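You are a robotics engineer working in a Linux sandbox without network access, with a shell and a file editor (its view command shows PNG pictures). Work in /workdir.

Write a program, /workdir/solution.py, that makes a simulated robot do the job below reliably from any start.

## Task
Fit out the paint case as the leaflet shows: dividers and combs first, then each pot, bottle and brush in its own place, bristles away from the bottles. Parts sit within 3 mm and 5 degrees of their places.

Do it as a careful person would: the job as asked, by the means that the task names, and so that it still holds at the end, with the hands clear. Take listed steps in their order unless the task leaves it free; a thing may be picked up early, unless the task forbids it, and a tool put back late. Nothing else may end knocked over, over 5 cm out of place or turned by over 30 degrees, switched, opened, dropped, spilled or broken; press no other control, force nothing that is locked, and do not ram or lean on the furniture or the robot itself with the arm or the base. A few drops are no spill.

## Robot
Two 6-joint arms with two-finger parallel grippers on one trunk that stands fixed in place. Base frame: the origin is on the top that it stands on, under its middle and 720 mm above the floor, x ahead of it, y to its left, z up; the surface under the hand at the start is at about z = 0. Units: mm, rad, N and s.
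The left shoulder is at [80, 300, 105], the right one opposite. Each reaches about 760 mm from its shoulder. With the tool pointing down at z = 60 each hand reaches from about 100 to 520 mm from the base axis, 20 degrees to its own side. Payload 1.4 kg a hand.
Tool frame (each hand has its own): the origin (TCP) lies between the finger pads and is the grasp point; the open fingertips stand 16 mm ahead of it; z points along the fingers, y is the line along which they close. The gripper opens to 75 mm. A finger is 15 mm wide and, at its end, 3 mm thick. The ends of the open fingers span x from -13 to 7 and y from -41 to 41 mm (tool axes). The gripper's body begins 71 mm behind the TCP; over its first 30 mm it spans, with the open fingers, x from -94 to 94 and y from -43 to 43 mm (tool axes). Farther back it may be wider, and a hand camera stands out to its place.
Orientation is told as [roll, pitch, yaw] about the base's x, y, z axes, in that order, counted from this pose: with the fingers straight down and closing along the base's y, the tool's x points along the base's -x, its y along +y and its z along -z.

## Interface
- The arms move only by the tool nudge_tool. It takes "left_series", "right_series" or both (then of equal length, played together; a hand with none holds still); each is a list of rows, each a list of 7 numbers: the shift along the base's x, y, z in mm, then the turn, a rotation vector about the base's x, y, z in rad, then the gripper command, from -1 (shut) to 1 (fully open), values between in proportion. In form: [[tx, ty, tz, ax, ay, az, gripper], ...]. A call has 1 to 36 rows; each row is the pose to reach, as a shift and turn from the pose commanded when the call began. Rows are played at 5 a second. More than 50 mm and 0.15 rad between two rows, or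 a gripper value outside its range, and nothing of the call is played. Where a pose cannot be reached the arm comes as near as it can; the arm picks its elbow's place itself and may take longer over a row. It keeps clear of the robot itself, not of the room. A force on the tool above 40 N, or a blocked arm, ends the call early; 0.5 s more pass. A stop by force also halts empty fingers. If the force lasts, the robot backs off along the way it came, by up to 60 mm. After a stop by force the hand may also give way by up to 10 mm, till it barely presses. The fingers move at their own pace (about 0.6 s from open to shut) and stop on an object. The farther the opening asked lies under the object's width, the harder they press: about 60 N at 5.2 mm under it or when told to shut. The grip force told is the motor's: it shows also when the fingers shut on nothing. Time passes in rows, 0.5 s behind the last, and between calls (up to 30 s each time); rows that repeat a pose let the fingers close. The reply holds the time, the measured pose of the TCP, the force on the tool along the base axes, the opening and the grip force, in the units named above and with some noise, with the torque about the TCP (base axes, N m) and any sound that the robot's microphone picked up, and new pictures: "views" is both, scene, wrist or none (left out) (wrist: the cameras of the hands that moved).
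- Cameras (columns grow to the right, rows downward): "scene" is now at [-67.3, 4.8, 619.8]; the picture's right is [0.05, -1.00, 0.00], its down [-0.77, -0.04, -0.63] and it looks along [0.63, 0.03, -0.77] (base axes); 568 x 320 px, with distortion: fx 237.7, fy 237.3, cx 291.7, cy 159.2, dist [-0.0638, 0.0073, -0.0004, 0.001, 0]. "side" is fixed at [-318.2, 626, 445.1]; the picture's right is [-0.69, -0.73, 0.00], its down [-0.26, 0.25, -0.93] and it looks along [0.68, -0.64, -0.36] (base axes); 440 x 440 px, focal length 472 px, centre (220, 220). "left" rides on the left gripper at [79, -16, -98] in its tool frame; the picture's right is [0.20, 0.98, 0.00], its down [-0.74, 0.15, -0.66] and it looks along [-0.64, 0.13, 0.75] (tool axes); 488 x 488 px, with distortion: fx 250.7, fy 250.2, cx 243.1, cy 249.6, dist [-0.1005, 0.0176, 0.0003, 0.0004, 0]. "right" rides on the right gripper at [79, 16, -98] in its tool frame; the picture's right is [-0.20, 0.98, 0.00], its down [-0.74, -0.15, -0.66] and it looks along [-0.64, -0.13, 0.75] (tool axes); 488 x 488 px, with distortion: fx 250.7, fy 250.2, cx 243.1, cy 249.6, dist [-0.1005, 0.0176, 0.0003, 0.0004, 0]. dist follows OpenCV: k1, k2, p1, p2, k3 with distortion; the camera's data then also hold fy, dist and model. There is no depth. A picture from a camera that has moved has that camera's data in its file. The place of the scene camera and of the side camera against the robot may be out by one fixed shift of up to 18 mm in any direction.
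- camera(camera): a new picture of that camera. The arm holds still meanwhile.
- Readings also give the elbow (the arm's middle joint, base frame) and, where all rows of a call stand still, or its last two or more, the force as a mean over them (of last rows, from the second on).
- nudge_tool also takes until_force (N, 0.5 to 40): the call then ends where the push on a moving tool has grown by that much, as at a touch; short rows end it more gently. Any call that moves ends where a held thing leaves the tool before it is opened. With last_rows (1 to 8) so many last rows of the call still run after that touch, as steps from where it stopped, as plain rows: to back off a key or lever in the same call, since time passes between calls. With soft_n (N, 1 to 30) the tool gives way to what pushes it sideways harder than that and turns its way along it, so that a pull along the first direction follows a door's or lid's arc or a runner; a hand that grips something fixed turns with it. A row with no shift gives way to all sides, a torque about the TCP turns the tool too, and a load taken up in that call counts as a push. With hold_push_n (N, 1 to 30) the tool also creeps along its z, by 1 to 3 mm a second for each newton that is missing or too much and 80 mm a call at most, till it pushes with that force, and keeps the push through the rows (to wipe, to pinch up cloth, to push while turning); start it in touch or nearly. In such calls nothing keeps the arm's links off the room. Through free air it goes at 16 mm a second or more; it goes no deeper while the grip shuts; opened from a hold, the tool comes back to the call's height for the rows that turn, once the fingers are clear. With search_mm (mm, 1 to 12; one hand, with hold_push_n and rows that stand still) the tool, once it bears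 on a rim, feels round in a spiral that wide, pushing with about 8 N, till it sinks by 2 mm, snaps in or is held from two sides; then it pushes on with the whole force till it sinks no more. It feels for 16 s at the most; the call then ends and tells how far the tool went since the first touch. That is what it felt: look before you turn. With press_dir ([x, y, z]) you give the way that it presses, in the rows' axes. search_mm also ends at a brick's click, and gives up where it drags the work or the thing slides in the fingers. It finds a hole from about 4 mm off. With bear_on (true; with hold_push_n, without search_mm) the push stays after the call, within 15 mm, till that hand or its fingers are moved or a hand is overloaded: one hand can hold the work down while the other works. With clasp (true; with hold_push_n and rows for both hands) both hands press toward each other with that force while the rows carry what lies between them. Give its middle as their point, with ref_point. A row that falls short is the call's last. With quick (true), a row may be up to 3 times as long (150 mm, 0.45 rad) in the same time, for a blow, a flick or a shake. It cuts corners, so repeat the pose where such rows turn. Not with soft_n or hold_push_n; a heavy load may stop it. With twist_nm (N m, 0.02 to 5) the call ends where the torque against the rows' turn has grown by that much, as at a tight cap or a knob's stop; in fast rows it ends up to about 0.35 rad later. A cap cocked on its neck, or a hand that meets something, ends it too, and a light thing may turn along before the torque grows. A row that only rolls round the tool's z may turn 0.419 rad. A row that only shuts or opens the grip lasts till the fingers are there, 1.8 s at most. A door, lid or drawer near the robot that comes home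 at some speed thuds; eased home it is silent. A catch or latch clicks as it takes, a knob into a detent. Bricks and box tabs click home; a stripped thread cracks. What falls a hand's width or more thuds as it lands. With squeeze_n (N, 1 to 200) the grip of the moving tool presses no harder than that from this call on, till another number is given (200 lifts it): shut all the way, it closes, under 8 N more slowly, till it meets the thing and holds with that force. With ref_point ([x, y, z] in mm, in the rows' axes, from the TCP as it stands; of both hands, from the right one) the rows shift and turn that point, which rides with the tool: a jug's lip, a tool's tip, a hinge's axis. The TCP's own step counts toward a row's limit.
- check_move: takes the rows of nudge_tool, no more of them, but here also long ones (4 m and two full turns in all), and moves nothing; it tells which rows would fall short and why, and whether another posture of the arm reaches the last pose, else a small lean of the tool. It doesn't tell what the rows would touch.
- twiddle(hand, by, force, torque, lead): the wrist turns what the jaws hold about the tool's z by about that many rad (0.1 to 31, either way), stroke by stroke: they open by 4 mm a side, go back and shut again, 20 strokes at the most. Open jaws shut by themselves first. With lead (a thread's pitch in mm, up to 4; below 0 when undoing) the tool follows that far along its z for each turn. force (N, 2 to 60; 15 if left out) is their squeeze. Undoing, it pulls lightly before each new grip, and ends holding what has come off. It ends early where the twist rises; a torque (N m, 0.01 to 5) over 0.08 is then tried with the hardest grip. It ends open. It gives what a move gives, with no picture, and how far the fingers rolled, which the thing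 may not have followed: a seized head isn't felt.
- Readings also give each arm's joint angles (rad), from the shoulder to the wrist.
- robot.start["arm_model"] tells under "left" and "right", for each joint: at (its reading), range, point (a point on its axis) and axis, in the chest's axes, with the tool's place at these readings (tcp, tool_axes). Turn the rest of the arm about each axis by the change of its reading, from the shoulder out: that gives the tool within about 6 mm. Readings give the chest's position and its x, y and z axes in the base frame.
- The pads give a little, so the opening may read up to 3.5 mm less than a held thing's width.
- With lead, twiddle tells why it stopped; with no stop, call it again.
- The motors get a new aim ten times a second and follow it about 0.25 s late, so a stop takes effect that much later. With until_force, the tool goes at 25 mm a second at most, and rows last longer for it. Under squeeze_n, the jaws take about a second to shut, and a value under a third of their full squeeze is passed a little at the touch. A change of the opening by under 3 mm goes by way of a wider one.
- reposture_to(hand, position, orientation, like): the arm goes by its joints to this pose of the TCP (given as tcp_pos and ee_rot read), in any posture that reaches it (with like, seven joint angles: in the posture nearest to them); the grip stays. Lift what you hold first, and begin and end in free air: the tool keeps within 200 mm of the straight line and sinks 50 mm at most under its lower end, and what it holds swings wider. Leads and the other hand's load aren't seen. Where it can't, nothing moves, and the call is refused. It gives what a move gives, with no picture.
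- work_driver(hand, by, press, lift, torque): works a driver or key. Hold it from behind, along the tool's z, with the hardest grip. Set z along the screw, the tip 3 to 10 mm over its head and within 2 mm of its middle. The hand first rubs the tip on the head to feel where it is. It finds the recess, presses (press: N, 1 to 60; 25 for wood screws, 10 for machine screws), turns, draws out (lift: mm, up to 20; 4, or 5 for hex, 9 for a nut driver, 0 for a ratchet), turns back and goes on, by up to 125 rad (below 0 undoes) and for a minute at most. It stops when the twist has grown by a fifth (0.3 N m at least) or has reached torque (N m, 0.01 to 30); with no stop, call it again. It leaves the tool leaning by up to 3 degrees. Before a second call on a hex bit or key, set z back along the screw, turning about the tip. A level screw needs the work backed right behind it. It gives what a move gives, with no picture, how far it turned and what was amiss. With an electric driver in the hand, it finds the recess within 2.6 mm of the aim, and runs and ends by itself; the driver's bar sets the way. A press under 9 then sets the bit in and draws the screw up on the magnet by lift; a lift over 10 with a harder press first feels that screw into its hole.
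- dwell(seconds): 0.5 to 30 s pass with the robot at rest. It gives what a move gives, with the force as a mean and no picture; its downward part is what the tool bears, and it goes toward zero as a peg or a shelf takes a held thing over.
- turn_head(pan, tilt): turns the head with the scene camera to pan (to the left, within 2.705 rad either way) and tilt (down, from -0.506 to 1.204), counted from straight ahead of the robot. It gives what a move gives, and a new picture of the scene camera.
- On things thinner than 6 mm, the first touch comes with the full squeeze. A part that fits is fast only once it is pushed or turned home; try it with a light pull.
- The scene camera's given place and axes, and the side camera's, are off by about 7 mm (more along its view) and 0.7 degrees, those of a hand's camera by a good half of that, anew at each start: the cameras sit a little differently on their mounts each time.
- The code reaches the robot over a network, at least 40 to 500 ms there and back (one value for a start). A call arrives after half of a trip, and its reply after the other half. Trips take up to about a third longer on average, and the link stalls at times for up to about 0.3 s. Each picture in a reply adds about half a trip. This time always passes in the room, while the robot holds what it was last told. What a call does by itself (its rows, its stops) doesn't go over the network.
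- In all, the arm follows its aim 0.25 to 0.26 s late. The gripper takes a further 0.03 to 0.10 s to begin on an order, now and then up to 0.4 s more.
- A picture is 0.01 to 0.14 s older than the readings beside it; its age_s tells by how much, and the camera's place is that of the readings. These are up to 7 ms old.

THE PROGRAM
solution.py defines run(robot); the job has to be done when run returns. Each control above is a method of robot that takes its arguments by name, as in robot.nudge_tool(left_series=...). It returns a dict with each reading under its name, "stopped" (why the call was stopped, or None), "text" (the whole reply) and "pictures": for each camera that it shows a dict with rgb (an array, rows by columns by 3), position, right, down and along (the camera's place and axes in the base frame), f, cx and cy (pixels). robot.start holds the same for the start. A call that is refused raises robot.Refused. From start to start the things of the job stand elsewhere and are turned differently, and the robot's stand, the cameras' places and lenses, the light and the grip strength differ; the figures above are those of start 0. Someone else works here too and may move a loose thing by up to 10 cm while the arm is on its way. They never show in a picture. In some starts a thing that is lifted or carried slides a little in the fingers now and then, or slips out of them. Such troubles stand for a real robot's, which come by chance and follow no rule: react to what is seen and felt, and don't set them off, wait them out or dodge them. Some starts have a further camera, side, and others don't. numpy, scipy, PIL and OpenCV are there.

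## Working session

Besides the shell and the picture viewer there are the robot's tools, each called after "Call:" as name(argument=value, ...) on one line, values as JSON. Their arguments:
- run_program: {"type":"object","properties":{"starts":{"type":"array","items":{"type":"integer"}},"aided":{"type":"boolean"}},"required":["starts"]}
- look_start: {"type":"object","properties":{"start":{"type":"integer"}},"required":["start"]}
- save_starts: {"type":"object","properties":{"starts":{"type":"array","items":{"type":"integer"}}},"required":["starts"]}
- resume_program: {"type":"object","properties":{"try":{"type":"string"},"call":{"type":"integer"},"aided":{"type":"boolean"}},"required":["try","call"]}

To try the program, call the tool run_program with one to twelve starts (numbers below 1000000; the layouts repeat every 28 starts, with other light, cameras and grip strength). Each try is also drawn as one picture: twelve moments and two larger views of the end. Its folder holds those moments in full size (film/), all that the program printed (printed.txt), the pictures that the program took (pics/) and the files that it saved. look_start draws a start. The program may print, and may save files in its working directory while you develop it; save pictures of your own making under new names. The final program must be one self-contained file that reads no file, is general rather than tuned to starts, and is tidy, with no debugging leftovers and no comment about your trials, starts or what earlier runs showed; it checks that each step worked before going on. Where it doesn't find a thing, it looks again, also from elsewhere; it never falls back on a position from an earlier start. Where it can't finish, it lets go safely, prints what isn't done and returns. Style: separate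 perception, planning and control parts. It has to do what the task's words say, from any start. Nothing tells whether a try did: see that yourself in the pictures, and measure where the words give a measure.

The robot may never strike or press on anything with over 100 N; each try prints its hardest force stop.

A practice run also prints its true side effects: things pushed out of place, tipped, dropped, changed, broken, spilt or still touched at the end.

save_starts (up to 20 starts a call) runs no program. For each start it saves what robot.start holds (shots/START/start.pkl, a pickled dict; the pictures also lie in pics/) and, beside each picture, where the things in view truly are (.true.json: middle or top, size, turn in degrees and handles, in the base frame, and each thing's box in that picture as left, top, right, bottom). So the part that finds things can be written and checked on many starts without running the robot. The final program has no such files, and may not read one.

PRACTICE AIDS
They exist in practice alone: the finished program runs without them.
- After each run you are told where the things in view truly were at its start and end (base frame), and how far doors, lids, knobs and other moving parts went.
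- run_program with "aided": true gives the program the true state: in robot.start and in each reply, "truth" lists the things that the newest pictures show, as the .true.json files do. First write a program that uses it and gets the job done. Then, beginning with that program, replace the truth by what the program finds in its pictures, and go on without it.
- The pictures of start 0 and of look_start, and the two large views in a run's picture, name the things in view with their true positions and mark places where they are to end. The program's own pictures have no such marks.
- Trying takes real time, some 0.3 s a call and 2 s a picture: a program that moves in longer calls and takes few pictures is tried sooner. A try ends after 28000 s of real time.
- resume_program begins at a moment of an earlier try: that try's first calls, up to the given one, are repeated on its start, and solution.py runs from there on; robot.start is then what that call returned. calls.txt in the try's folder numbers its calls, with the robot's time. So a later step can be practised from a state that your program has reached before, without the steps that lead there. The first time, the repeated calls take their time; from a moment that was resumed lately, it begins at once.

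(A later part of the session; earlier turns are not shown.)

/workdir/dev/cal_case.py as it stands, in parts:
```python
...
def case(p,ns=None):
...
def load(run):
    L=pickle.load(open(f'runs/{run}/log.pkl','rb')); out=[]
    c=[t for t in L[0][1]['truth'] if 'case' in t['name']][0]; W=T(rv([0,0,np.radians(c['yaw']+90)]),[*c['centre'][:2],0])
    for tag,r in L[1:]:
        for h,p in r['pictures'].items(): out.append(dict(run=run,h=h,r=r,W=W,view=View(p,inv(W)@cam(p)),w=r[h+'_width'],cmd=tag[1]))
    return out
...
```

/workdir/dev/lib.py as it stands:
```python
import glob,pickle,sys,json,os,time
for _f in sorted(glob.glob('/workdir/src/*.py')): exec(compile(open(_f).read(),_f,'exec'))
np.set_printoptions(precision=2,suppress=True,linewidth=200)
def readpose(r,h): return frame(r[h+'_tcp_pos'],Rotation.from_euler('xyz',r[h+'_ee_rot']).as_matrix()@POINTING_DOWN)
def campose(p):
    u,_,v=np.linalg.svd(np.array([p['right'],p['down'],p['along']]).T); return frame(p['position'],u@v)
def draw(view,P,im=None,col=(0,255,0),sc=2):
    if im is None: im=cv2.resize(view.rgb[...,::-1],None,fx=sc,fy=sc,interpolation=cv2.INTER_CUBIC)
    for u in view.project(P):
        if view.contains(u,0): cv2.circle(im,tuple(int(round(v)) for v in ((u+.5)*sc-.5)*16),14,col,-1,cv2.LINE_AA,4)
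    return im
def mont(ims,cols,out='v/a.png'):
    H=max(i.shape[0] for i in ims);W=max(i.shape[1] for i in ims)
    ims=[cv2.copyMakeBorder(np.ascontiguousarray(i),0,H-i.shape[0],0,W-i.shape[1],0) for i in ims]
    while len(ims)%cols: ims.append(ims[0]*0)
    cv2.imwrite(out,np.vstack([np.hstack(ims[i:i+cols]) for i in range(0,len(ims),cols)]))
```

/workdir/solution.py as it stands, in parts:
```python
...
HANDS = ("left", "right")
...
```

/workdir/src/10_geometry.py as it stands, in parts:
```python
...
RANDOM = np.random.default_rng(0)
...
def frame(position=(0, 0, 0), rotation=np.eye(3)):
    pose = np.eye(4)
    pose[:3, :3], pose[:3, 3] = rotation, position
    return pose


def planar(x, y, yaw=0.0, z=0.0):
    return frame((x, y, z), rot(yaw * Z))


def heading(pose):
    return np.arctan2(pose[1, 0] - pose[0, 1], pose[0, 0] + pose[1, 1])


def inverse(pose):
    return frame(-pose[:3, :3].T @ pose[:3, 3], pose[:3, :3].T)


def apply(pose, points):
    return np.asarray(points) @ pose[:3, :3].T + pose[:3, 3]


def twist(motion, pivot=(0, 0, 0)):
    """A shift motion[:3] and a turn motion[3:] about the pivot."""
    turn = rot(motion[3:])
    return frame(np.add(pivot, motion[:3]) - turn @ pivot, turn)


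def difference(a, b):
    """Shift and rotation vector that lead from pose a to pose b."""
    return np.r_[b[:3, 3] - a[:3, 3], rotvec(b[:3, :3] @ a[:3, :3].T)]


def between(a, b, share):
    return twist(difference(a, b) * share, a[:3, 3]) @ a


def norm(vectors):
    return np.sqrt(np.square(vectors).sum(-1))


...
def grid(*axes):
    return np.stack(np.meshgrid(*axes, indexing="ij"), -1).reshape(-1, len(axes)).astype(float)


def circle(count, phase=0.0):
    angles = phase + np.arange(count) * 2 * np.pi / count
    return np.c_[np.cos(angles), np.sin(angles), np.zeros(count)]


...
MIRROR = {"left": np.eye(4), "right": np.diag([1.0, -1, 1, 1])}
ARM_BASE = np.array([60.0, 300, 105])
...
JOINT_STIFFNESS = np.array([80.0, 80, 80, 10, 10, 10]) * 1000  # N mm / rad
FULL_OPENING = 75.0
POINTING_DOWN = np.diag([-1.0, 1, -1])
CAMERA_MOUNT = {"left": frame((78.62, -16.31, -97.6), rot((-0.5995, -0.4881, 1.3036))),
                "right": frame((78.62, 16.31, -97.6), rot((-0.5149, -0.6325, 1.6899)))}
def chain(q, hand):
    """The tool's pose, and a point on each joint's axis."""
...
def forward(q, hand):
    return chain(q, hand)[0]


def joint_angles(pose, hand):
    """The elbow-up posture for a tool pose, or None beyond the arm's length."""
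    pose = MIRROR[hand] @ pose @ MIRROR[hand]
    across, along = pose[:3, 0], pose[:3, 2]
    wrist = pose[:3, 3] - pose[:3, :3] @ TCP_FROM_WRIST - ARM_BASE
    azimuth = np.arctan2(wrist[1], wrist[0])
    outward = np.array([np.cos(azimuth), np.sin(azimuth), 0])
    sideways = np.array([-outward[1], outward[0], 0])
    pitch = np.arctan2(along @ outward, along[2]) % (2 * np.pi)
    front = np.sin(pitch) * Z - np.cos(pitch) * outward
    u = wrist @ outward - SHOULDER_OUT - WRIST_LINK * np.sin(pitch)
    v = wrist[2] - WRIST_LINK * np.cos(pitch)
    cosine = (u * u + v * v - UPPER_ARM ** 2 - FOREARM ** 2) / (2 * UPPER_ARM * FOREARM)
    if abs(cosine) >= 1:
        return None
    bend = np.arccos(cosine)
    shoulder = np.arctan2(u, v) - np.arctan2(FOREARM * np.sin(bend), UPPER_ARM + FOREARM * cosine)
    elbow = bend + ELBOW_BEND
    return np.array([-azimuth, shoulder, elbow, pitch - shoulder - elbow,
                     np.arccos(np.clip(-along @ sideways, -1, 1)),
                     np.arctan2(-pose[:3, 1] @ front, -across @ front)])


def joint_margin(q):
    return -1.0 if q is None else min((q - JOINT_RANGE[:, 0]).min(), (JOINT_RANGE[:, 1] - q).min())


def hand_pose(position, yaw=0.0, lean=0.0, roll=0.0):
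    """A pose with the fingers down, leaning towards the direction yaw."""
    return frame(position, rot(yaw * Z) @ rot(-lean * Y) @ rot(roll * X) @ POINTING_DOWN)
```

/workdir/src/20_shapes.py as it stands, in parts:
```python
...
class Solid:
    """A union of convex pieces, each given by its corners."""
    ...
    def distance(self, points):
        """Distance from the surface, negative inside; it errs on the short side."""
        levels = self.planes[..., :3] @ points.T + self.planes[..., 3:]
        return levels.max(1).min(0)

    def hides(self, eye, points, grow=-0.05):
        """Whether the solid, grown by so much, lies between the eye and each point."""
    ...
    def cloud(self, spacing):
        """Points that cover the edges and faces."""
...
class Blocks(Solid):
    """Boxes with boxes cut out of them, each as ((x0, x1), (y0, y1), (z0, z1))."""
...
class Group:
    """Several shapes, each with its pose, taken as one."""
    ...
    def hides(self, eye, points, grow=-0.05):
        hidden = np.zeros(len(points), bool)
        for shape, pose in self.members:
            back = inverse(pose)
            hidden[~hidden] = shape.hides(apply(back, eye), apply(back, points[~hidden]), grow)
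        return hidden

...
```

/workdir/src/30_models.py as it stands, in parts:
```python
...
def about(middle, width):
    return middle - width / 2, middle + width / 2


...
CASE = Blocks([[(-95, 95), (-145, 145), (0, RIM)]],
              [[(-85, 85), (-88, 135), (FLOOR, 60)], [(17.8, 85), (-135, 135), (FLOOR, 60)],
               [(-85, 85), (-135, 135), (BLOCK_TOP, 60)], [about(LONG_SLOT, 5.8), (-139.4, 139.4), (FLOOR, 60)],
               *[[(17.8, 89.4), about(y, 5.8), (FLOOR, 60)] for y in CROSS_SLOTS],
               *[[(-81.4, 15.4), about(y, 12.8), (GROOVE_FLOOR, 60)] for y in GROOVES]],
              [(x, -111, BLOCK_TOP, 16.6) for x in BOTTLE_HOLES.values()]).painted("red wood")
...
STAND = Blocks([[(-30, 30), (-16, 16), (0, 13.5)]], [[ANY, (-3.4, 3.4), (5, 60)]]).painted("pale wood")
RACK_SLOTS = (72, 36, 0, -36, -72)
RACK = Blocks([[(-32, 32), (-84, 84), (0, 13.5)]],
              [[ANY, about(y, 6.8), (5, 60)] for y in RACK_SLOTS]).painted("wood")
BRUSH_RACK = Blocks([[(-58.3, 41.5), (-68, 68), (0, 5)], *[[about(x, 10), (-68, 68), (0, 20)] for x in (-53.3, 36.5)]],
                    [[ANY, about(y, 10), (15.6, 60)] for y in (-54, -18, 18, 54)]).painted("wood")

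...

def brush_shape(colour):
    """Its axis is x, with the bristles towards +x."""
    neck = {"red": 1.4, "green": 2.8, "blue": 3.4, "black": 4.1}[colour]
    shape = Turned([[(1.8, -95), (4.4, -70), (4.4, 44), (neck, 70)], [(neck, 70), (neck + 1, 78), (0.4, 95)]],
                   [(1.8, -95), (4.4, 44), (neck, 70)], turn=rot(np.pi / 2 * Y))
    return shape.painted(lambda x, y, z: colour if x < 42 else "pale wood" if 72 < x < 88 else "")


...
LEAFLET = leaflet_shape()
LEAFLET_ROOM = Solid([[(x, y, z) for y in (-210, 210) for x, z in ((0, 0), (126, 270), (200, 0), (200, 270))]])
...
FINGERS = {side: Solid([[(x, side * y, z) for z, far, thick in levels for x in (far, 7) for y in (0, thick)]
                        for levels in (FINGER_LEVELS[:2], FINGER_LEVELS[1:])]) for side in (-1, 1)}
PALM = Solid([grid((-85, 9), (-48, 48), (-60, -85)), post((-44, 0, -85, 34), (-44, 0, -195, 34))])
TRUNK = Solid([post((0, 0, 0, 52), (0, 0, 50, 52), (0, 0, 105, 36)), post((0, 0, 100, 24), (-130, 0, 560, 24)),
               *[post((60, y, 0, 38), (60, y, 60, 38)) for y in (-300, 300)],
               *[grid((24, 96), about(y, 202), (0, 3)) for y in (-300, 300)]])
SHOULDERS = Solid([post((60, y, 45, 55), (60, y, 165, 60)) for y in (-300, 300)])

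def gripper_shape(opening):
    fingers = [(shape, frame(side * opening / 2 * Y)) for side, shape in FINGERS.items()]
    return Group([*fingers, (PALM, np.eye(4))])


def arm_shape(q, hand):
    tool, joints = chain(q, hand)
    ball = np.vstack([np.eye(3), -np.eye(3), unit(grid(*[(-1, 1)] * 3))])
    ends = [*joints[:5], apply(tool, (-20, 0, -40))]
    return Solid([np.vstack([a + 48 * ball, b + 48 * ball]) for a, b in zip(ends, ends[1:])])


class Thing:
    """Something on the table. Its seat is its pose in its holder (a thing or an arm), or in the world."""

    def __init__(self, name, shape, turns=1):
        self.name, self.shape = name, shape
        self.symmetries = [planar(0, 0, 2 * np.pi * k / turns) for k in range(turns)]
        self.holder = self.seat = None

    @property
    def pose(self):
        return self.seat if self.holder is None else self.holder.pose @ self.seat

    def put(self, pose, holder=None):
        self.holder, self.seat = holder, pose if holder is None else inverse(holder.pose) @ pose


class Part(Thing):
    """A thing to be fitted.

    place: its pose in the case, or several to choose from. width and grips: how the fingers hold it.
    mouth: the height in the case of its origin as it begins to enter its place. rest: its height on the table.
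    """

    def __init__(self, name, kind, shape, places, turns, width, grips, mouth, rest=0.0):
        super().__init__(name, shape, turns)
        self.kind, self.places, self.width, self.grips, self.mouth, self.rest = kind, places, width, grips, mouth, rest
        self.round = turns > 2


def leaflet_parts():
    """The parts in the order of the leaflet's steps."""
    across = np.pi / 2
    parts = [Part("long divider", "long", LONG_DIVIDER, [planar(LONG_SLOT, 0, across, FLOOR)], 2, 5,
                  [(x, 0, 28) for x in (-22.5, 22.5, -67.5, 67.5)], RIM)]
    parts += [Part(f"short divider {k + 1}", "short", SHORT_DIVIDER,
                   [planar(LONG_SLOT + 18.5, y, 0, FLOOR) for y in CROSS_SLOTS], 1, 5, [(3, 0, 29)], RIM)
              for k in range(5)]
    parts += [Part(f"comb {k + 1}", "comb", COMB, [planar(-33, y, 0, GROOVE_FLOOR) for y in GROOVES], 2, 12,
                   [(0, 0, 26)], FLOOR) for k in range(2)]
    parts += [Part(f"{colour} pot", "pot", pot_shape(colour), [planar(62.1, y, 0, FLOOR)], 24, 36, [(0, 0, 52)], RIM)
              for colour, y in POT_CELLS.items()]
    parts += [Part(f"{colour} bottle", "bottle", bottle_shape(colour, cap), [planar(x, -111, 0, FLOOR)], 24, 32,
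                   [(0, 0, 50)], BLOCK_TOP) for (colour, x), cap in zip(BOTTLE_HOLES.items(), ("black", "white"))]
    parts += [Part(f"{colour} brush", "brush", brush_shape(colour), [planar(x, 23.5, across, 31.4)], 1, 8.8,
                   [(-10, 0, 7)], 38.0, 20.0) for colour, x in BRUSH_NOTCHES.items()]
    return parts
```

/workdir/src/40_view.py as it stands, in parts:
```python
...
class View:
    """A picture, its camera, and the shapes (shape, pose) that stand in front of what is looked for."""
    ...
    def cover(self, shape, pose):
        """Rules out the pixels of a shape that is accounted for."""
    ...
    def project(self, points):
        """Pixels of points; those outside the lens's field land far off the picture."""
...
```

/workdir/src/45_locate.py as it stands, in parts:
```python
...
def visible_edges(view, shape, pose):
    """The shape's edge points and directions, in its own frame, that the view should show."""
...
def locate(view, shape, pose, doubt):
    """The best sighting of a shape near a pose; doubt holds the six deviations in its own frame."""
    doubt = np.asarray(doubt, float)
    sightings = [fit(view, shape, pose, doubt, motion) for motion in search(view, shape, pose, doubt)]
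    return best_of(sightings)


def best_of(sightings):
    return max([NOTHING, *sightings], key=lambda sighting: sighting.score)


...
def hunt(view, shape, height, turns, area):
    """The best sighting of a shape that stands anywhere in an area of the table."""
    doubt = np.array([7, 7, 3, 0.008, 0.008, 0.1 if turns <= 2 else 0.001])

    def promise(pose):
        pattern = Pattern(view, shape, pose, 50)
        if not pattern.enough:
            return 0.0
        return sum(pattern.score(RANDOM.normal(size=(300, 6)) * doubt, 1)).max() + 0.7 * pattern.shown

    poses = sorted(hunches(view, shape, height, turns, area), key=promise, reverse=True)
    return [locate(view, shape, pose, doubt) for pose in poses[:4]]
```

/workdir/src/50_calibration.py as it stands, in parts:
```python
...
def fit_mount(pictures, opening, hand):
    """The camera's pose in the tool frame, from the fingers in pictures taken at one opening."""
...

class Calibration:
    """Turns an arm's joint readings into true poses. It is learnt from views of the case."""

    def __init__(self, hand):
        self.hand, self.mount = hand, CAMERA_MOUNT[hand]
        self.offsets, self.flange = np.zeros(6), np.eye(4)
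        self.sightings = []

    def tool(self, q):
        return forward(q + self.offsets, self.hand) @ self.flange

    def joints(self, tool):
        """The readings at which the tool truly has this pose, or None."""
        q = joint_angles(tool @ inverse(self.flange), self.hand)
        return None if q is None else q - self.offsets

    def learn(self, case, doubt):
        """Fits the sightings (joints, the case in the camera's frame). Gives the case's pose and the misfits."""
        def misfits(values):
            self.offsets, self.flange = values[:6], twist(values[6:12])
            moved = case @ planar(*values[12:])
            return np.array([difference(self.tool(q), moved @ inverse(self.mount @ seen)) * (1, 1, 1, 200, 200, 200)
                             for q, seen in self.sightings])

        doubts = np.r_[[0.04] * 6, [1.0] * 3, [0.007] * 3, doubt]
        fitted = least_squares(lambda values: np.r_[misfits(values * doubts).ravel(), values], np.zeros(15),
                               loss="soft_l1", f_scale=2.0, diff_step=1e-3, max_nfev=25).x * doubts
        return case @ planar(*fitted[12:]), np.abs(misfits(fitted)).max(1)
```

```bash
cd /workdir && export OMP_NUM_THREADS=1 OPENBLAS_NUM_THREADS=1 && python - <<'EOF'
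import re
s=open('src/50_calibration.py').read()
i=s.index('class Calibration:')
s=s[:i]+'''class Calibration:
    """Turns an arm's joint readings into true poses. It is learnt from views of the case."""

    def __init__(self, hand):
        self.hand, self.mount = hand, CAMERA_MOUNT[hand]
        self.base, self.offsets, self.flange = np.eye(4), np.zeros(6), np.eye(4)

    def tool(self, q):
        return self.base @ forward(q + self.offsets, self.hand) @ self.flange

    def joints(self, tool):
        """The readings at which the tool truly has this pose, or None."""
        q = joint_angles(inverse(self.base) @ tool @ inverse(self.flange), self.hand)
        return None if q is None else q - self.offsets

    def learn(self, sightings, case, doubt):
        """Fits sightings (joints, the case in the camera's frame). Gives the case's pose and the misfits."""
        def misfits(values):
            self.offsets, self.flange = values[:6], twist(values[6:12])
            zeroing = difference(forward(HOME + self.offsets, self.hand), forward(HOME, self.hand))[:3]
            self.base = frame(zeroing + values[12:15])
            moved = case @ planar(*values[15:])
            return np.array([difference(self.tool(q), moved @ inverse(self.mount @ seen)) * (1, 1, 1, 200, 200, 200)
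                             for q, seen in sightings])

        doubts = np.r_[[0.01] * 3, [0.04] * 3, [1.0] * 3, [0.007] * 3, [3.0] * 3, doubt]
        fitted = least_squares(lambda values: np.r_[misfits(values * doubts).ravel(), values], np.zeros(18),
                               loss="soft_l1", f_scale=2.0, diff_step=1e-3, max_nfev=25).x * doubts
        return case @ planar(*fitted[15:]), np.abs(misfits(fitted)).max(1)
'''
open('src/50_calibration.py','w').write(s)
s=open('src/10_geometry.py').read()
s=s.replace('''FULL_OPENING = 75.0
''','''JOINT_PLAY = np.array([0.004, 0.008, 0.007, 0.006, 0.008, 0.007])  # how far friction lets a joint trail its aim
HOME = np.array([0, 0.45, 1.29, 1.41, np.pi / 2, 0])
FULL_OPENING = 75.0
''')
s=s.replace('''def norm(vectors):''','''def raised(pose, height):
    return frame(height * Z) @ pose


def levelled(pose, height):
    return planar(*pose[:2, 3], heading(pose), height)


def norm(vectors):''')
s=s.replace('''def joint_angles(pose, hand):''','''def jacobian(q, hand, point):
    """The motion of the tool about a point in its frame, for each joint."""
    here = forward(q, hand) @ frame(point)
    return np.array([difference(here, forward(q + 1e-4 * e, hand) @ frame(point)) for e in np.eye(6)]).T / 1e-4


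def joint_angles(pose, hand):''')
open('src/10_geometry.py','w').write(s)
s=open('src/45_locate.py').read()
s=s.replace("return [locate(view, shape, pose, doubt) for pose in poses[:4]]","return best_of([locate(view, shape, pose, doubt) for pose in poses[:4]])")
open('src/45_locate.py','w').write(s)
EOF
cat > dev/t4.py <<'EOF'
exec(open('dev/lib.py').read())
D=pickle.load(open('dev/sight.pkl','rb'))
for (run,h),(W,m,S) in D.items():
    for sub in (S,S[::4]):
            cal=Calibration(h); cal.mount=m; t0=time.time()
            W2,mis=cal.learn(sub,W@planar(12,-10,.01),(15,15,.02))
            e=np.array([difference(W2,cal.tool(q)@m@seen) for q,seen in S])
            print('   ',len(sub),'case err',difference(W,W2)[[0,1,5]]*[1,1,57],'off',cal.offsets*57,'rms',np.sqrt((e**2).mean(0))*[1,1,1,57,57,57],'mis %.1f'%mis.max(),'%.1f'%(time.time()-t0))
EOF
python dev/t4.py
```

```text
    22 case err [ 2.92 -0.57 -0.11] off [-0.24  0.12  0.18  0.99 -0.1   2.49] rms [0.79 1.1  1.15 0.16 0.15 0.19] mis 2.6 2.2
    6 case err [ 2.39 -1.15 -0.08] off [-0.23  0.35 -0.14  0.93 -0.21  2.51] rms [0.82 1.48 1.17 0.25 0.13 0.19] mis 2.6 0.6
    22 case err [1.59 1.63 0.23] off [ 0.01  0.27  0.21  2.25 -0.18  0.17] rms [0.87 1.16 0.73 0.15 0.18 0.18] mis 2.4 1.6
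    6 case err [1.1  3.35 0.5 ] off [-0.06  0.44  0.02  2.12 -0.16 -0.06] rms [1.17 1.39 0.73 0.15 0.2  0.24] mis 1.1 0.5
    22 case err [ 2.28 -1.73  0.14] off [-0.18 -0.04 -0.13 -3.71  0.2   2.  ] rms [0.73 0.9  0.79 0.11 0.11 0.16] mis 1.9 2.0
    6 case err [ 2.08 -2.29  0.37] off [-0.13  0.18 -0.26 -3.7   0.3   2.32] rms [0.99 0.93 0.73 0.14 0.19 0.15] mis 1.0 0.8
    20 case err [0.59 0.58 0.57] off [-0.07  0.64  0.07  0.9  -1.9   1.53] rms [0.88 1.09 0.93 0.19 0.17 0.22] mis 2.2 1.4
    5 case err [ 0.85 -3.13  0.24] off [ 0.01  0.1  -0.11  1.7  -1.88  1.89] rms [1.05 1.18 1.34 0.22 0.26 0.21] mis 1.9 0.4
    22 case err [ 4.29 -2.55  0.01] off [-0.21  0.16 -0.28  2.41  0.85 -2.66] rms [0.77 0.95 0.86 0.12 0.12 0.15] mis 1.7 1.9
    6 case err [ 3.99 -3.03  0.13] off [-0.18  0.35 -0.3   2.11  0.77 -2.52] rms [0.91 1.23 0.84 0.19 0.11 0.15] mis 1.5 0.6
    22 case err [1.21 0.68 0.24] off [ 0.    0.52  0.   -0.32 -0.93  0.87] rms [0.85 1.22 0.85 0.18 0.17 0.2 ] mis 2.1 2.4
    6 case err [0.26 1.47 0.37] off [-0.03  0.53 -0.15 -0.31 -1.1   0.83] rms [1.17 1.29 0.77 0.24 0.2  0.27] mis 1.1 0.6
```

```bash
cd /workdir && python - <<'EOF'
s=open('src/30_models.py').read()
i=s.index('class Thing:'); j=s.index('def leaflet_parts')
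s=s[:i]+'''class Thing:
    """Something on the table. Its seat is its pose in its holder (a thing or an arm), or in the world."""

    def __init__(self, name, shape, turns=1):
        self.name, self.shape = name, shape
        self.symmetries = [planar(0, 0, 2 * np.pi * k / turns) for k in range(turns)]
        self.holder = self.seat = None

    @property
    def known(self):
        return self.seat is not None and (self.holder is None or self.holder.known)

    @property
    def pose(self):
        return self.seat if self.holder is None else self.holder.pose @ self.seat

    def put(self, pose, holder=None):
        self.holder, self.seat = holder, pose if holder is None else inverse(holder.pose) @ pose


class Part(Thing):
    """A thing to be fitted.

    places: its pose in the case, or several to choose from. width and grips: how the fingers hold it.
    mouth: the height in the case of its origin as it begins to enter its place.
    """

    def __init__(self, name, kind, shape, places, turns, width, grips, mouth):
        super().__init__(name, shape, turns)
        self.kind, self.places, self.width, self.grips, self.mouth = kind, places, width, grips, mouth
        self.round = turns > 2
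        self.bulk = shape.cloud(8)
        self.place = None


'''+s[j:]
s=s.replace("[(-10, 0, 7)], 38.0, 20.0)","[(-10, 0, 7)], 38.0)")
s=s.replace('''BRUSH_RACK = Blocks(''','''BRUSH_SLOTS = (-54, -18, 18, 54)
BRUSH_RACK = Blocks(''').replace("for y in (-54, -18, 18, 54)]).painted","for y in BRUSH_SLOTS]).painted")
s=s.replace("PALM = Solid([grid((-85, 9), (-48, 48), (-60, -85))","PALM = Solid([grid((-90, 9), (-48, 48), (-60, -85))")
s=s.replace('''def brush_shape(colour):
    """Its axis is x, with the bristles towards +x."""
    neck = {"red": 1.4, "green": 2.8, "blue": 3.4, "black": 4.1}[colour]''','''def brush_shape(colour=""):
    """Its axis is x, with the bristles towards +x."""
    neck = {"red": 1.4, "blue": 3.4, "black": 4.1}.get(colour, 2.8)''')
s=s.replace('''SHOULDERS = Solid(''','''WALL = Solid([grid((660, 900), (-900, 900), (0, 900))])
SHOULDERS = Solid(''')
open('src/30_models.py','w').write(s)
EOF
cat > src/55_world.py <<'EOF'


# =============================================================================
# Perception: what stands where
# =============================================================================

AREA = ((-20, 620), (-650, 900))
SAME = np.eye(4)
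ANY_BRUSH = brush_shape()


def convincing(sighting):
    """Whether a sighting from a hand's camera can be acted on."""
    return sighting.edges > 0.55 and sighting.score > 1.1


class World:
    """All that is known of the things."""

    def __init__(self):
        self.case, self.leaflet = Thing("case", CASE), Thing("leaflet", LEAFLET_ROOM)
        self.stand, self.rack = Thing("stand", STAND, 2), Thing("divider rack", RACK, 2)
        self.brush_rack = Thing("brush rack", BRUSH_RACK)
        self.parts = leaflet_parts()
        self.things = [self.case, self.leaflet, self.rack, self.stand, self.brush_rack, *self.parts]
        for kind, holder, slots, height in (("long", self.stand, [0], 5), ("short", self.rack, RACK_SLOTS, 5),
                                            ("brush", self.brush_rack, BRUSH_SLOTS, 20)):
            for part, y in zip(self.of_kind(kind), slots):
                part.holder, part.seat = holder, planar(0, y, 0, height)

    def of_kind(self, kind):
        return [part for part in self.parts if part.kind == kind]

    def contents(self, holder):
        return [part for part in self.parts if part.holder is holder]

    def assembly(self, thing, without=None):
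        """The shape of a thing with all that it holds. The order of the brushes on their rack is left open."""
        members = [(ANY_BRUSH if thing is self.brush_rack else part.shape, part.seat)
                   for part in self.contents(thing) if part is not without]
        return Group([(thing.shape, SAME), *members]) if members else thing.shape

    def solids(self, without=()):
        return [(thing.shape, thing.pose) for thing in self.things if thing.known and thing not in without]

    def standing(self):
        return [thing for thing in self.things if thing.holder is None]

    def survey(self, view):
        """Looks in a picture of the whole table for the things that aren't known."""
        for thing in self.things:
            if thing.known:
                view.cover(LEAFLET if thing is self.leaflet else thing.shape, thing.pose)
        later = {"bottle": 1, "comb": 2}
        for thing in sorted(self.standing(), key=lambda thing: later.get(getattr(thing, "kind", ""), 0)):
            if thing.known or thing is self.leaflet and not self.case.known:
                continue
            if thing is self.leaflet:
                shape = LEAFLET
                sighting = best_of([locate(view, shape, self.case.pose @ planar(135, y), (20, 30, 3, 0.003, 0.02, 0.06))
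                                    for y in (0, -60)])
            else:
                shape = self.assembly(thing)
                sighting = hunt(view, shape, 0, len(thing.symmetries), AREA)
            if sighting.score > 1.15:
                self.stand_up(thing, sighting.pose)
                view.cover(shape, sighting.pose)

    def stand_up(self, thing, pose):
        """Notes a thing as standing on the table; of a rack's two turns, the one that faces away from the robot."""
        pose = levelled(pose, 0)
        thing.put(pose @ planar(0, 0, np.pi) if thing is self.rack and pose[0, 0] < 0 else pose)

    def correct(self, case):
        """Moves all that stands on the table along with a better pose of the case."""
        change = case @ inverse(self.case.pose)
        change = frame(apply(change, self.case.pose[:3, 3]) - self.case.pose[:3, 3])
        for thing in self.standing():
            if thing.known:
                thing.put(change @ thing.pose)
        self.case.put(case)
EOF
cat > src/60_planning.py <<'EOF'


# =============================================================================
# Planning: room to move
# =============================================================================

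AMPLE = 40.0
FINGER_BULK = {side: shape.cloud(6) for side, shape in FINGERS.items()}
PALM_BULK = PALM.cloud(18)
TUCKED = np.array([0, 0.05, 1.55, 1.4, np.pi / 2, 0])
RESTING = TUCKED - 1.2 * np.eye(6)[0]
PARKED = np.array([-2.2, 0.5, 1.15, 1.4, np.pi / 2, 0])


class Room:
    """Tells how far an arm, with its load, keeps from everything else."""

    def __init__(self, world, arm, opening, load=None, seat=None, without=()):
        self.arm = arm
        other = arm.other
        solids = [*world.solids([load, *without]), (TRUNK, SAME), (WALL, SAME), (arm_shape(other.q, other.hand), SAME)]
        self.solids = [(shape, inverse(pose), apply(pose, shape.middle), False) for shape, pose in solids]
        self.solids.append((SHOULDERS, SAME, SHOULDERS.middle, True))
        camera = CAMERA_MOUNT[arm.hand][:3, 3]
        bracket = np.linspace(camera + (3, 0, -3), (0, 0, -110), 4)
        plain = [points + side * opening / 2 * Y for side, points in FINGER_BULK.items()] + [PALM_BULK]
        if load:
            plain.append(apply(seat, load.bulk))
        self.points = np.vstack([bracket, *plain])
        self.radii = np.r_[[20.0] * len(bracket), np.zeros(len(self.points) - len(bracket))]

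    def at(self, q):
        joints = chain(q, self.arm.hand)[1]
        links = np.vstack([np.linspace(joints[2], joints[3], 5), joints[4]])
        points = np.vstack([apply(self.arm.calibration.tool(q), self.points), links])
        radii = np.r_[self.radii, [42.0] * len(links)]
        least = min(AMPLE, (points[:, 2] - radii).min())
        for shape, back, middle, own in self.solids:
            near = norm(points - middle) - radii < shape.radius + least
            near[-len(links):] &= not own
            if near.any():
                least = min(least, (shape.distance(apply(back, points[near])) - radii[near]).min())
        return least

    def along(self, postures):
        return min(self.at(q) for q in postures)


def steps_between(a, b, hand, shift, turn):
    """Postures from a (left out) to b, no farther apart at the tool than shift and turn."""
    poses = [forward(q, hand) for q in np.linspace(a, b, 7)]
    motions = np.array([difference(*pair) for pair in zip(poses, poses[1:])])
    count = int(6 * max(norm(motions[:, :3]).max() / shift, norm(motions[:, 3:]).max() / turn)) + 1
    return list(np.linspace(a, b, count + 1)[1:])


def plan_route(room, goal):
    """Postures that lead from where the arm is to the goal: the shortest way that is clear, or else None."""
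    start, hand, shoulder = room.arm.q, room.arm.hand, np.eye(6)[1]
    routes = [[start, goal]]
    for lift in (0.12, 0.25, 0.4):
        routes.append([start, start - lift * shoulder, goal - lift * shoulder, goal])
    for lift in (0.12, 0.25, 0.4):
        tucks = [np.r_[q[0], TUCKED[1:]] - lift * shoulder for q in (start, goal)]
        routes.append([start, start - lift * shoulder, *tucks, goal - lift * shoulder, goal])
    ends = np.array([room.at(start), room.at(goal)])
    end_points = np.array([forward(q, hand)[:3, 3] for q in (start, goal)])
    shortfalls = []
    for route in routes:
        postures = [q for a, b in zip(route, route[1:]) for q in steps_between(a, b, hand, 20, 0.08)]
        wanted = [min(25, (ends + 0.15 * norm(end_points - forward(q, hand)[:3, 3])).min() - 2) for q in postures]
        shortfalls.append(max(want - room.at(q) for want, q in zip(wanted, postures)))
        if shortfalls[-1] <= 0:
            break
    return routes[int(np.argmin(shortfalls))][1:] if min(shortfalls) < 12 else None


# =============================================================================
# Planning: viewpoints, grips and stances
# =============================================================================

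LEANS = (0.15, 0.0, 0.3, 0.45, 0.6, -0.2)
LOOK_BACK = 60.0
HOVER = 30.0
FINGER_GAP = 7.0
Transfer = collections.namedtuple("Transfer", "cost arm grip source target")


def strain(q):
    """How awkward a posture is; infinite where it is out of reach."""
    margin = joint_margin(q)
    return np.inf if margin < 0.06 else 10 * max(0.0, 0.3 - margin) ** 2 + 0.1 * abs(q[5]) + 0.2 * abs(q[4] - np.pi / 2)


def backed_off(tool, distance):
    return tool @ frame(-distance * Z)


def viewpoints(world, arm, points, count, distance):
    """Differing postures, well clear of everything, in which the hand's camera sees the points from about so far."""
    room, mount = Room(world, arm, FULL_OPENING), arm.calibration.mount
    base, middle = apply(MIRROR[arm.hand], ARM_BASE) * (1, 1, 0), points.mean(0)
    azimuth, span = np.arctan2(*(middle - base)[1::-1]), norm(middle - base)
    gripper, found = gripper_shape(FULL_OPENING), []
    for _ in range(900):
        radius = np.clip(span + RANDOM.uniform(-170, 30), 230, 520)
        position = base + radius * circle(1, azimuth + RANDOM.normal() * 0.2)[0] + RANDOM.uniform(125, 230) * Z
        tool = hand_pose(position, np.arctan2(*(middle - position)[1::-1]) + RANDOM.normal() * 0.5,
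                         RANDOM.uniform(-0.1, 0.7), RANDOM.normal() * 0.2)
        q = arm.calibration.joints(tool)
        if joint_margin(q) > 0.12:
            local = apply(inverse(tool @ mount), points)
            seen = (np.abs(local[:, :2]) < 0.9 * local[:, 2:]).all(1)
            seen &= ~gripper.hides(mount[:3, 3], apply(inverse(tool), points), 3.0)
            found.append((seen.mean() * min(1.0, distance / norm(local).mean()), q))
    chosen = []
    while found and len(chosen) < count:
        merits = [merit * min([0.7] + [norm(q - other) for other in chosen]) for merit, q in found]
        q = found.pop(int(np.argmax(merits)))[1]
        if room.at(q) > 30:
            chosen.append(q)
    return chosen


def best_stance(room, poses, grip, lift):
    """The cost and the part's pose, out of several, at which the arm can best grip it or let it go."""
    costs = []
    for pose in poses:
        tool = pose @ grip
        postures = [room.arm.calibration.joints(p) for p in (tool, backed_off(tool, LOOK_BACK), raised(tool, lift))]
        costs.append((max(map(strain, postures)), pose, postures))
    best = (np.inf, None)
    for cost, pose, postures in sorted(costs, key=lambda row: row[0]):
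        if cost >= best[0]:
            break
        clear = room.along([*postures, (postures[0] + postures[1]) / 2, 0.75 * postures[0] + 0.25 * postures[1]])
        cost += np.inf if clear < 0.5 else 0.04 * max(0.0, 8 - clear) ** 2
        best = min(best, (cost, pose), key=lambda row: row[0])
    return best


def plan_transfer(world, arms, part, sources, targets, rise):
    """The best way for one arm to take the part from one of its source poses to one of its target poses.

    rise is how far above the target the part has to be held before it goes down.
    """
    best = Transfer(np.inf, None, None, None, None)
    for arm in arms:
        room = Room(world, arm, part.width + 2 * FINGER_GAP, without=[part])
        for (rank, point), yaw, lean in itertools.product(enumerate(part.grips), (0, np.pi)[:2 - part.round], LEANS):
            grip, cost = hand_pose(point, yaw, lean), 2 * (lean - LEANS[0]) ** 2 + 0.3 * (rank // 2)
            if cost < best.cost:
                taking, source = best_stance(room, sources, grip, 25)
                if cost + taking < best.cost:
                    leaving, target = best_stance(room, targets, grip, rise)
                    best = min(best, Transfer(cost + taking + leaving, arm, grip, source, target),
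                               key=lambda transfer: transfer.cost)
    return best


def free_places(world, part):
    taken = [other.place for other in world.contents(world.case) if other is not part]
    return [place for place in part.places if not any(np.allclose(place, other) for other in taken)]


def turned(part, poses):
    return [pose @ symmetry for pose in poses for symmetry in part.symmetries]


def plan_fitting(world, arms, part, sources):
    places = [world.case.pose @ place for place in free_places(world, part)[:1]]
    return plan_transfer(world, arms, part, turned(part, sources), turned(part, places),
                         part.mouth - part.places[0][2, 3] + HOVER)
EOF
cat > src/70_control.py <<'EOF'


# =============================================================================
# Control: one arm
# =============================================================================

class Trouble(Exception):
    """A step didn't work out."""


def camera_pose(picture):
    u, _, v = np.linalg.svd(np.array([picture["right"], picture["down"], picture["along"]]).T)
    return frame(picture["position"], u @ v)


class Arm:
    """Moves by joint angles, and allows for the friction that makes each joint trail its aim."""

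    known = True

    def __init__(self, robot, hand):
        self.robot, self.hand, self.other = robot, hand, None
        self.calibration = Calibration(hand)
        self.read(robot.start)
        self.aim, self.opening = self.q, FULL_OPENING
        self.leads = np.array([-JOINT_PLAY, JOINT_PLAY])  # aim less reading, as a joint turns down and up

    def read(self, reply):
        turn = Rotation.from_euler("xyz", reply[f"{self.hand}_ee_rot"]).as_matrix() @ POINTING_DOWN
        self.q = joint_angles(frame(reply[f"{self.hand}_tcp_pos"], turn), self.hand)
        if self.q is None:
            self.q = np.delete(reply[f"{self.hand}_joint angles"], 2)
        self.width = reply[f"{self.hand}_width"]

    @property
    def pose(self):
        return self.calibration.tool(self.q)

    def joints(self, tool):
        q = self.calibration.joints(tool)
        if joint_margin(q) < 0.01:
            raise Trouble(f"the {self.hand} arm can't reach")
        return q

    def play(self, aims):
        while len(aims):
            here = forward(self.aim, self.hand)
            motions = np.array([difference(here, forward(q, self.hand)) for q in aims[:36]])
            count = min(len(motions), 1 + np.argmax(np.r_[norm(motions[:, 3:]), np.inf] > 1.2))
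            rows = np.c_[motions[:count], np.full(count, 2 * self.opening / FULL_OPENING - 1)]
            reply = self.robot.nudge_tool(**{f"{self.hand}_series": rows.tolist()})
            self.read(reply)
            self.aim, aims = aims[count - 1], aims[count:]
            if reply["stopped"]:
                self.aim, self.leads = self.q, np.array([-JOINT_PLAY, JOINT_PLAY])
                raise Trouble(f"the {self.hand} arm was stopped: {reply['stopped']}")

    def lead(self, ways):
        """For each joint the lead that moves it its way; where there is no way, the lead that it has."""
        return np.where(ways == 0, self.aim - self.q, self.leads[(ways > 0).astype(int), np.arange(6)])

    def travel(self, route):
        """Goes through postures in free air."""
        before = [self.q, *route][-2]
        ways = np.sign(route[-1] - before)
        corners = [self.aim, *route[:-1], route[-1] + self.lead(ways)]
        aims = [q for a, b in zip(corners, corners[1:]) for q in steps_between(a, b, self.hand, 36, 0.11)]
        aims = np.array([self.aim] * 2 + aims + [aims[-1]] * 2)
        self.play([*(aims[:-2] + aims[1:-1] + aims[2:]) / 3, aims[-1]])
        turned_far = np.abs(route[-1] - before) > 3 * JOINT_PLAY
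        self.leads += turned_far * (self.aim - self.q - self.lead(ways))
        if np.abs(route[-1] - self.q).max() > 0.06:
            self.aim, self.leads = self.q, np.array([-JOINT_PLAY, JOINT_PLAY])
            raise Trouble(f"the {self.hand} arm fell short")

    def slide(self, tool, pace=10.0):
        """Goes straight to a pose, by pace mm a row."""
        start, motion = self.pose, difference(self.pose, tool)
        count = int(max(norm(motion[:3]) / pace, norm(motion[3:]) * 250 / pace)) + 1
        postures = [self.q] + [self.joints(between(start, tool, (k + 1) / count)) for k in range(count)]
        aims, reached, lead = [], self.q, self.aim - self.q
        for q in postures[1:]:
            ways = np.sign(q - reached) * (np.abs(q - reached) > 0.0005)
            lead, reached = np.where(ways, self.lead(ways), lead), np.where(ways, q, reached)
            aims.append(reached + lead)
        self.play([*aims, aims[-1]])

    def settle(self, tool, tries=4):
        """Brings the readings closely to a pose in free air, and learns the leads on the way."""
        goal = self.joints(tool)
        if np.abs(goal - self.q).max() > 0.03:
            self.slide(tool)
        for _ in range(tries):
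            before, error = self.q, goal - self.q
            ways = np.sign(error) * (np.abs(error) > (0.0006, 0.0008, 0.0008, 0.0012, 0.0012, 0.0015))
            if not ways.any():
                break
            aim = np.where(ways, goal, self.q) + self.lead(ways)
            self.play([(self.aim + 2 * aim) / 3, aim, aim])
            stuck = (self.q - before) * ways < 0.0003
            for joint in np.flatnonzero(ways):
                lead = aim[joint] - self.q[joint] + 0.001 * ways[joint] * stuck[joint]
                self.leads[int(ways[joint] > 0), joint] = lead

    def open_to(self, opening):
        self.opening = opening
        self.play([self.aim] * 3)

    def picture(self):
        reply = self.robot.camera(camera=self.hand)
        return reply["pictures"][self.hand]

    def look(self):
        return View(self.picture(), self.pose @ self.calibration.mount, [(gripper_shape(self.width), self.pose)])
EOF
python - <<'EOF'
import pickle
L=pickle.load(open('/workdir/runs/007_start0/log.pkl','rb'))
print(len(L)); 
EOF
cat runs/009_start0/calls.txt; grep -l camera runs/*/calls.txt
```

```text
71
1 7.2 s nudge_tool
2 8.5 s turn_head
3 10.1 s turn_head
4 12.3 s turn_head
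```

```bash
cd /workdir && df -h . | tail -1; ls runs/009_start0/pics; cat runs/009_start0/pics/002_scene.json | head -c 600; cat > src/80_job.py <<'EOF'


# =============================================================================
# The job
# =============================================================================

ROUGHLY = (10, 10, 3, 0.01, 0.01, 0.08)
NEARLY = (4, 4, 3, 0.012, 0.012, 0.02)
IN_HAND = (2.5, 0.4, 2.5, 0.008, 0.04, 0.008)
IN_SLOT = (2.5, 1, 1, 0.03, 0.01, 0.02)


def nearest(poses, pose):
    return min(poses, key=lambda other: norm(difference(other, pose) * (1, 1, 1, 100, 100, 100)))


class Job:
    def __init__(self, robot):
        self.robot, self.world = robot, World()
        self.arms = [Arm(robot, hand) for hand in HANDS]
        self.arms[0].other, self.arms[1].other = self.arms[::-1]

    # ---- getting about

    def move(self, arm, q):
        load = next(iter(self.world.contents(arm)), None)
        route = plan_route(Room(self.world, arm, arm.opening, load, load and load.seat), q)
        if route is None:
            raise Trouble(f"there is no clear way for the {arm.hand} arm")
        arm.travel(route)

    def make_way_for(self, arm):
        if arm.other.q[0] > RESTING[0] + 0.1:
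            self.move(arm.other, RESTING)

    # ---- getting to know the table and the arms

    def survey(self):
        for arm in self.arms:
            arm.travel([np.r_[q, TUCKED[1:]] for q in (arm.q[0], -1.6)] + [PARKED])
        for pan, tilt in ((0, 1.0), (0.5, 0.95), (-0.5, 0.95)):
            picture = self.robot.turn_head(pan=pan, tilt=tilt)["pictures"]["scene"]
            view = View(picture, camera_pose(picture))
            for shape in (TRUNK, *(arm_shape(arm.q, arm.hand) for arm in self.arms)):
                view.cover(shape, SAME)
            self.world.survey(view)
            if all(thing.known for thing in self.world.things):
                break

    def calibrate(self, arm, doubt):
        world, case = self.world, self.world.case
        self.make_way_for(arm)
        shots = []
        for q in viewpoints(world, arm, apply(case.pose, CASE.edge_points[::20]), 6, 230):
            self.move(arm, q)
            shots.append((arm.q, arm.picture()))
        arm.calibration.mount = mount = fit_mount([picture for _, picture in shots], FULL_OPENING, arm.hand)
        sightings = []
        for q, picture in shots:
            tool = arm.calibration.tool(q)
            view = View(picture, tool @ mount, [(gripper_shape(FULL_OPENING), tool)])
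            sighting = locate(view, CASE, case.pose, (20, 20, 15, 0.05, 0.05, 0.05))
            if sighting.edges > 0.7:
                sightings.append((q, inverse(view.pose) @ sighting.pose))
        pose, misfits = arm.calibration.learn(sightings, case.pose, doubt)
        note("calibrated", arm.hand, len(sightings), misfits, arm.calibration.offsets * 57, difference(case.pose, pose)[[0, 1, 5]])
        world.correct(pose)

    def prepare(self):
        self.survey()
        first, second = self.arms if self.world.case.pose[1, 3] > 0 else self.arms[::-1]
        self.calibrate(first, (15, 15, 0.02))
        self.calibrate(second, (2, 2, 0.005))

    # ---- looking

    def sight(self, view, thing, doubt):
        """Finds a thing that stands on the table, with what it holds, in a view from a hand."""
        world = self.world
        shape, fixed = world.assembly(thing), view.blinds
        view.blinds = fixed + world.solids([thing, *world.contents(thing), world.leaflet])
        sighting = locate(view, shape, levelled(thing.pose, 0), doubt)
        if not convincing(sighting):
            area = [about(middle, 300) for middle in thing.pose[:2, 3]]
            sighting = hunt(view, shape, 0, len(thing.symmetries), area)
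        view.blinds = fixed
        if convincing(sighting):
            thing.put(nearest(turned(thing, [sighting.pose]), thing.pose))
        return convincing(sighting)

    def sight_held_by(self, view, part, doubt):
        """Finds a part in its holder."""
        fixed, holder = view.blinds, part.holder
        if isinstance(holder, Thing):
            view.blinds = fixed + [(self.world.assembly(holder, part), holder.pose)]
        sighting = locate(view, part.shape, part.pose, doubt)
        view.blinds = fixed
        if convincing(sighting):
            part.put(sighting.pose, holder)
        return convincing(sighting)

    # ---- picking up

    def pick(self, part):
        for _ in range(4):
            plan = plan_fitting(self.world, self.arms, part, [part.pose])
            if plan.arm is None:
                raise Trouble(f"the {part.name} is out of reach")
            arm = plan.arm
            self.make_way_for(arm)
            arm.opening = part.width + 2 * FINGER_GAP
            self.move(arm, arm.joints(backed_off(plan.source @ plan.grip, LOOK_BACK)))
            view = arm.look()
            if not self.sight(view, part.holder or part, ROUGHLY):
                raise Trouble(f"the {part.name} isn't there")
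            if part.holder and not self.sight_held_by(view, part, IN_SLOT):
                raise Trouble(f"the {part.name} isn't in its holder")
            source = nearest(turned(part, [part.pose]), plan.source)
            if norm(difference(source, plan.source) * (1, 1, 1, 50, 50, 50)) < 14:
                break
        tool = source @ plan.grip
        arm.settle(backed_off(tool, 45), 1)
        arm.slide(backed_off(tool, 8))
        arm.settle(tool, 2)
        note("at grip", part.name, arm.hand, difference(tool, arm.pose) * (1, 1, 1, 57, 57, 57))
        arm.open_to(0)
        note("width", arm.width)
        if arm.width < part.width - 4.2:
            raise Trouble(f"the {part.name} wasn't gripped")
        part.holder, part.seat = arm, inverse(plan.grip)
        arm.slide(raised(arm.pose, 25))
        return plan

    # ---- fitting

    def line_up(self, arm, part, place):
        """Holds the part just over its place."""
        case = self.world.case
        depth = part.mouth - place[2, 3]
        self.move(arm, arm.joints(raised(case.pose @ place, depth + HOVER) @ inverse(part.seat)))
        for doubt in (ROUGHLY, NEARLY):
            view = arm.look()
            if not self.sight_held_by(view, part, IN_HAND):
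                raise Trouble(f"the {part.name} isn't in the hand")
            view.blinds.append((part.shape, part.pose))
            if not self.sight(view, case, doubt):
                raise Trouble("the case isn't there")
            goal = case.pose @ raised(place, depth + 4)
            note("off", difference(goal, part.pose) * (1, 1, 1, 57, 57, 57))
            arm.settle(goal @ inverse(part.seat))
            note("settled", difference(goal, part.pose) * (1, 1, 1, 57, 57, 57))

    def release(self, arm, part, place):
        arm.open_to(part.width + 2 * 4)
        part.holder, part.seat = self.world.case, place
        arm.slide(backed_off(arm.pose, LOOK_BACK))

    def fit(self, part):
        plan = self.pick(part)
        arm, place = plan.arm, inverse(self.world.case.pose) @ plan.target
        self.line_up(arm, part, place)
        part.place = free_places(self.world, part)[0]
        return arm, place
EOF
cat > dev/hooks.py <<'EOF'


# ---------------------------------------------------------------- development hooks
import pickle, time, traceback, os
np.set_printoptions(precision=2, suppress=True, linewidth=220)
LOGF = open('log.txt', 'w') if not globals().get('OFFLINE') else None
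CALLS = [0]; REPLIES = []; T0 = time.time(); JOB = [None]
DEG = np.array([1, 1, 1, 57.3, 57.3, 57.3])
def note(*a):
    print(CALLS[0], *['%.2f' % x if isinstance(x, float) else x for x in a], file=LOGF, flush=True)
class Spy:
    def __init__(s, robot): s._r = robot; s.start = robot.start; s.Refused = robot.Refused; s._keep('start', {}, robot.start)
    def _keep(s, name, kw, r):
        r = dict(r); r['pictures'] = {k: {a: b for a, b in p.items() if a != 'rgb'} for k, p in r.get('pictures', {}).items()}
        REPLIES.append((CALLS[0], name, kw, r))
    def __getattr__(s, name):
        def call(**kw):
            r = getattr(s._r, name)(**kw); CALLS[0] += 1; s._keep(name, kw, r)
            if r.get('stopped') or 'out of reach' in r['text'] or 'sound' in r['text'].lower(): note('!!', name, r.get('stopped'), [l for l in r['text'].split('\n') if 'reach' in l or 'sound' in l.lower()])
            return r
        return call
def state_of(job):
    ident = lambda h: None if h is None else getattr(h, 'name', None) or h.hand
    plain = lambda o, skip: {k: v for k, v in vars(o).items() if k not in skip}
    return dict(call=CALLS[0], things={t.name: (ident(t.holder), plain(t, ('holder', 'shape', 'symmetries', 'bulk', 'places', 'grips', 'mouth', 'width', 'kind', 'round'))) for t in job.world.things},
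                arms={a.hand: (plain(a, ('robot', 'other', 'calibration')), dict(vars(a.calibration))) for a in job.arms})
def checkpoint(tag=''):
    pickle.dump(state_of(JOB[0]), open('state_%d.pkl' % CALLS[0], 'wb')); note('checkpoint', tag, 'wall %.0f' % (time.time() - T0))
def restore(job, st):
    if isinstance(st, str): st = pickle.load(open(st, 'rb'))
    by = {t.name: t for t in job.world.things} | {a.hand: a for a in job.arms}
    for n, (h, v) in st['things'].items():
        if n in by: vars(by[n]).update(v); by[n].holder = by.get(h)
    for h, (v, c) in st['arms'].items(): vars(by[h]).update(v); vars(by[h].calibration).update(c)
    CALLS[0] = st['call']
LOOKS = []
_look = Arm.look
def look(self, *a, **k):
    v = _look(self, *a, **k); LOOKS.append(pickle.loads(pickle.dumps((CALLS[0], self.hand, state_of(JOB[0]))))); return v
Arm.look = look
FITS = []
_locate = locate
def locate(view, shape, pose, doubt):
    t = time.process_time(); s = _locate(view, shape, pose, doubt)
    if view.size[0] == view.size[1]:
        names = [t.name for t in JOB[0].world.things if t.shape is (shape.members[0][0] if isinstance(shape, Group) else shape)]
        note('  locate', names[:1], 'none' if s.pose is None else 'e%.2f c%.2f s%.2f sh%.2f' % (s.edges, s.colour, s.score, s.shown),
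             '' if s.pose is None else difference(np.eye(4), inverse(pose) @ s.pose) * DEG, '%.1fs' % (time.process_time() - t))
    if s.pose is not None: FITS.append((CALLS[0], s.score, view.project(apply(s.pose, visible_edges(view, shape, s.pose)[0])).astype(np.float32)))
    return s
def dump():
    pickle.dump(dict(replies=REPLIES, looks=LOOKS, fits=FITS), open('log.pkl', 'wb'))
def begin(robot, state=None):
    job = JOB[0] = Job(Spy(robot))
    if state: restore(job, '/workdir/runs/' + state)
    return job
EOF
cat > dev/build.sh <<'EOF'
#!/bin/bash
# dev/build.sh [experiment file]
cd /workdir
if [ -z "$1" ]; then cat src/*.py > solution.py; else cat src/*.py dev/hooks.py "$1" > solution.py; fi
python -c "compile(open('/workdir/solution.py').read(),'s','exec')" && wc -l solution.py
EOF
chmod +x dev/build.sh
cat > dev/e1.py <<'EOF'
def run(robot):
    job = begin(robot)
    try:
        job.prepare(); checkpoint('prepared')
        for t in job.world.things: note(t.name, t.known and t.pose[:3, 3])
        part = job.world.parts[0]
        arm, place = job.fit(part); checkpoint('lined up'); note(place)
    except Exception: traceback.print_exc()
    dump(); print('calls', CALLS[0], 'wall %.0f' % (time.time() - T0))
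EOF
dev/build.sh dev/e1.py
```

```text
/dev/vda        252G  2.0G   80G   3% /
000_left.json
000_left.png
000_right.json
000_right.png
000_scene.json
000_scene.png
000_side.json
000_side.png
001_left.json
001_left.png
001_right.json
001_right.png
003_scene.json
003_scene.png
004_scene.json
004_scene.png
005_scene.json
005_scene.png
1525 solution.pycat: runs/009_start0/pics/002_scene.json: No such file or directory
```

Call:
run_program(starts=[0], aided=true)

```text
start 0: the program ran to its end; ended at 131 s after 57 calls; force stops 0; side effects: pb long is still touched; picture: runs/010_start0/film.png
truly, at the start (base frame, mm): wooden paint case middle [383.0, 7.0, 22.0], turned -88.0 degrees; long divider middle [189.0, 43.0, 20.0], turned -93.0 degrees; short divider middle [426.0, 330.0, 20.0], turned -84.0 degrees; short divider middle [430.0, 294.0, 20.0], turned -84.0 degrees; short divider middle [434.0, 258.0, 20.0], turned -84.0 degrees; short divider middle [438.0, 222.0, 20.0], turned -84.0 degrees; short divider middle [443.0, 187.0, 20.0], turned -84.0 degrees; brush comb middle [111.0, 72.0, 15.0], turned -2.0 degrees; brush comb middle [112.0, -105.0, 15.0], turned 3.0 degrees; red paint pot middle [178.0, -274.0, 28.0], turned -89.0 degrees; orange paint pot middle [167.0, -374.0, 28.0], turned 99.0 degrees; yellow paint pot middle [239.0, -142.0, 28.0], turned 76.0 degrees; green paint pot middle [427.0, -404.0, 28.0], turned 171.0 degrees; blue paint pot middle [126.0, -194.0, 28.0], turned 4.0 degrees; purple paint pot middle [345.0, -276.0, 28.0], turned -94.0 degrees; oil bottle middle [436.0, -216.0, 37.0], turned 24.0 degrees
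truly, at the end (base frame, mm): wooden paint case middle [383.0, 7.0, 22.0], turned -88.0 degrees; long divider middle [421.0, 6.0, 61.0], turned -88.0 degrees; short divider middle [426.0, 330.0, 20.0], turned -84.0 degrees; short divider middle [430.0, 294.0, 20.0], turned -84.0 degrees; short divider middle [434.0, 258.0, 20.0], turned -84.0 degrees; short divider middle [438.0, 222.0, 20.0], turned -84.0 degrees; short divider middle [443.0, 187.0, 20.0], turned -84.0 degrees; brush comb middle [111.0, 72.0, 15.0], turned -2.0 degrees; brush comb middle [112.0, -105.0, 15.0], turned 3.0 degrees; red paint pot middle [178.0, -274.0, 28.0], turned -89.0 degrees; orange paint pot middle [167.0, -374.0, 28.0], turned 99.0 degrees; yellow paint pot middle [239.0, -142.0, 28.0], turned 76.0 degrees; green paint pot middle [427.0, -404.0, 28.0], turned 171.0 degrees; blue paint pot middle [126.0, -194.0, 28.0], turned 4.0 degrees; purple paint pot middle [345.0, -276.0, 28.0], turned -94.0 degrees; oil bottle middle [436.0, -216.0, 37.0], turned 24.0 degrees
calls 57 wall 156
```

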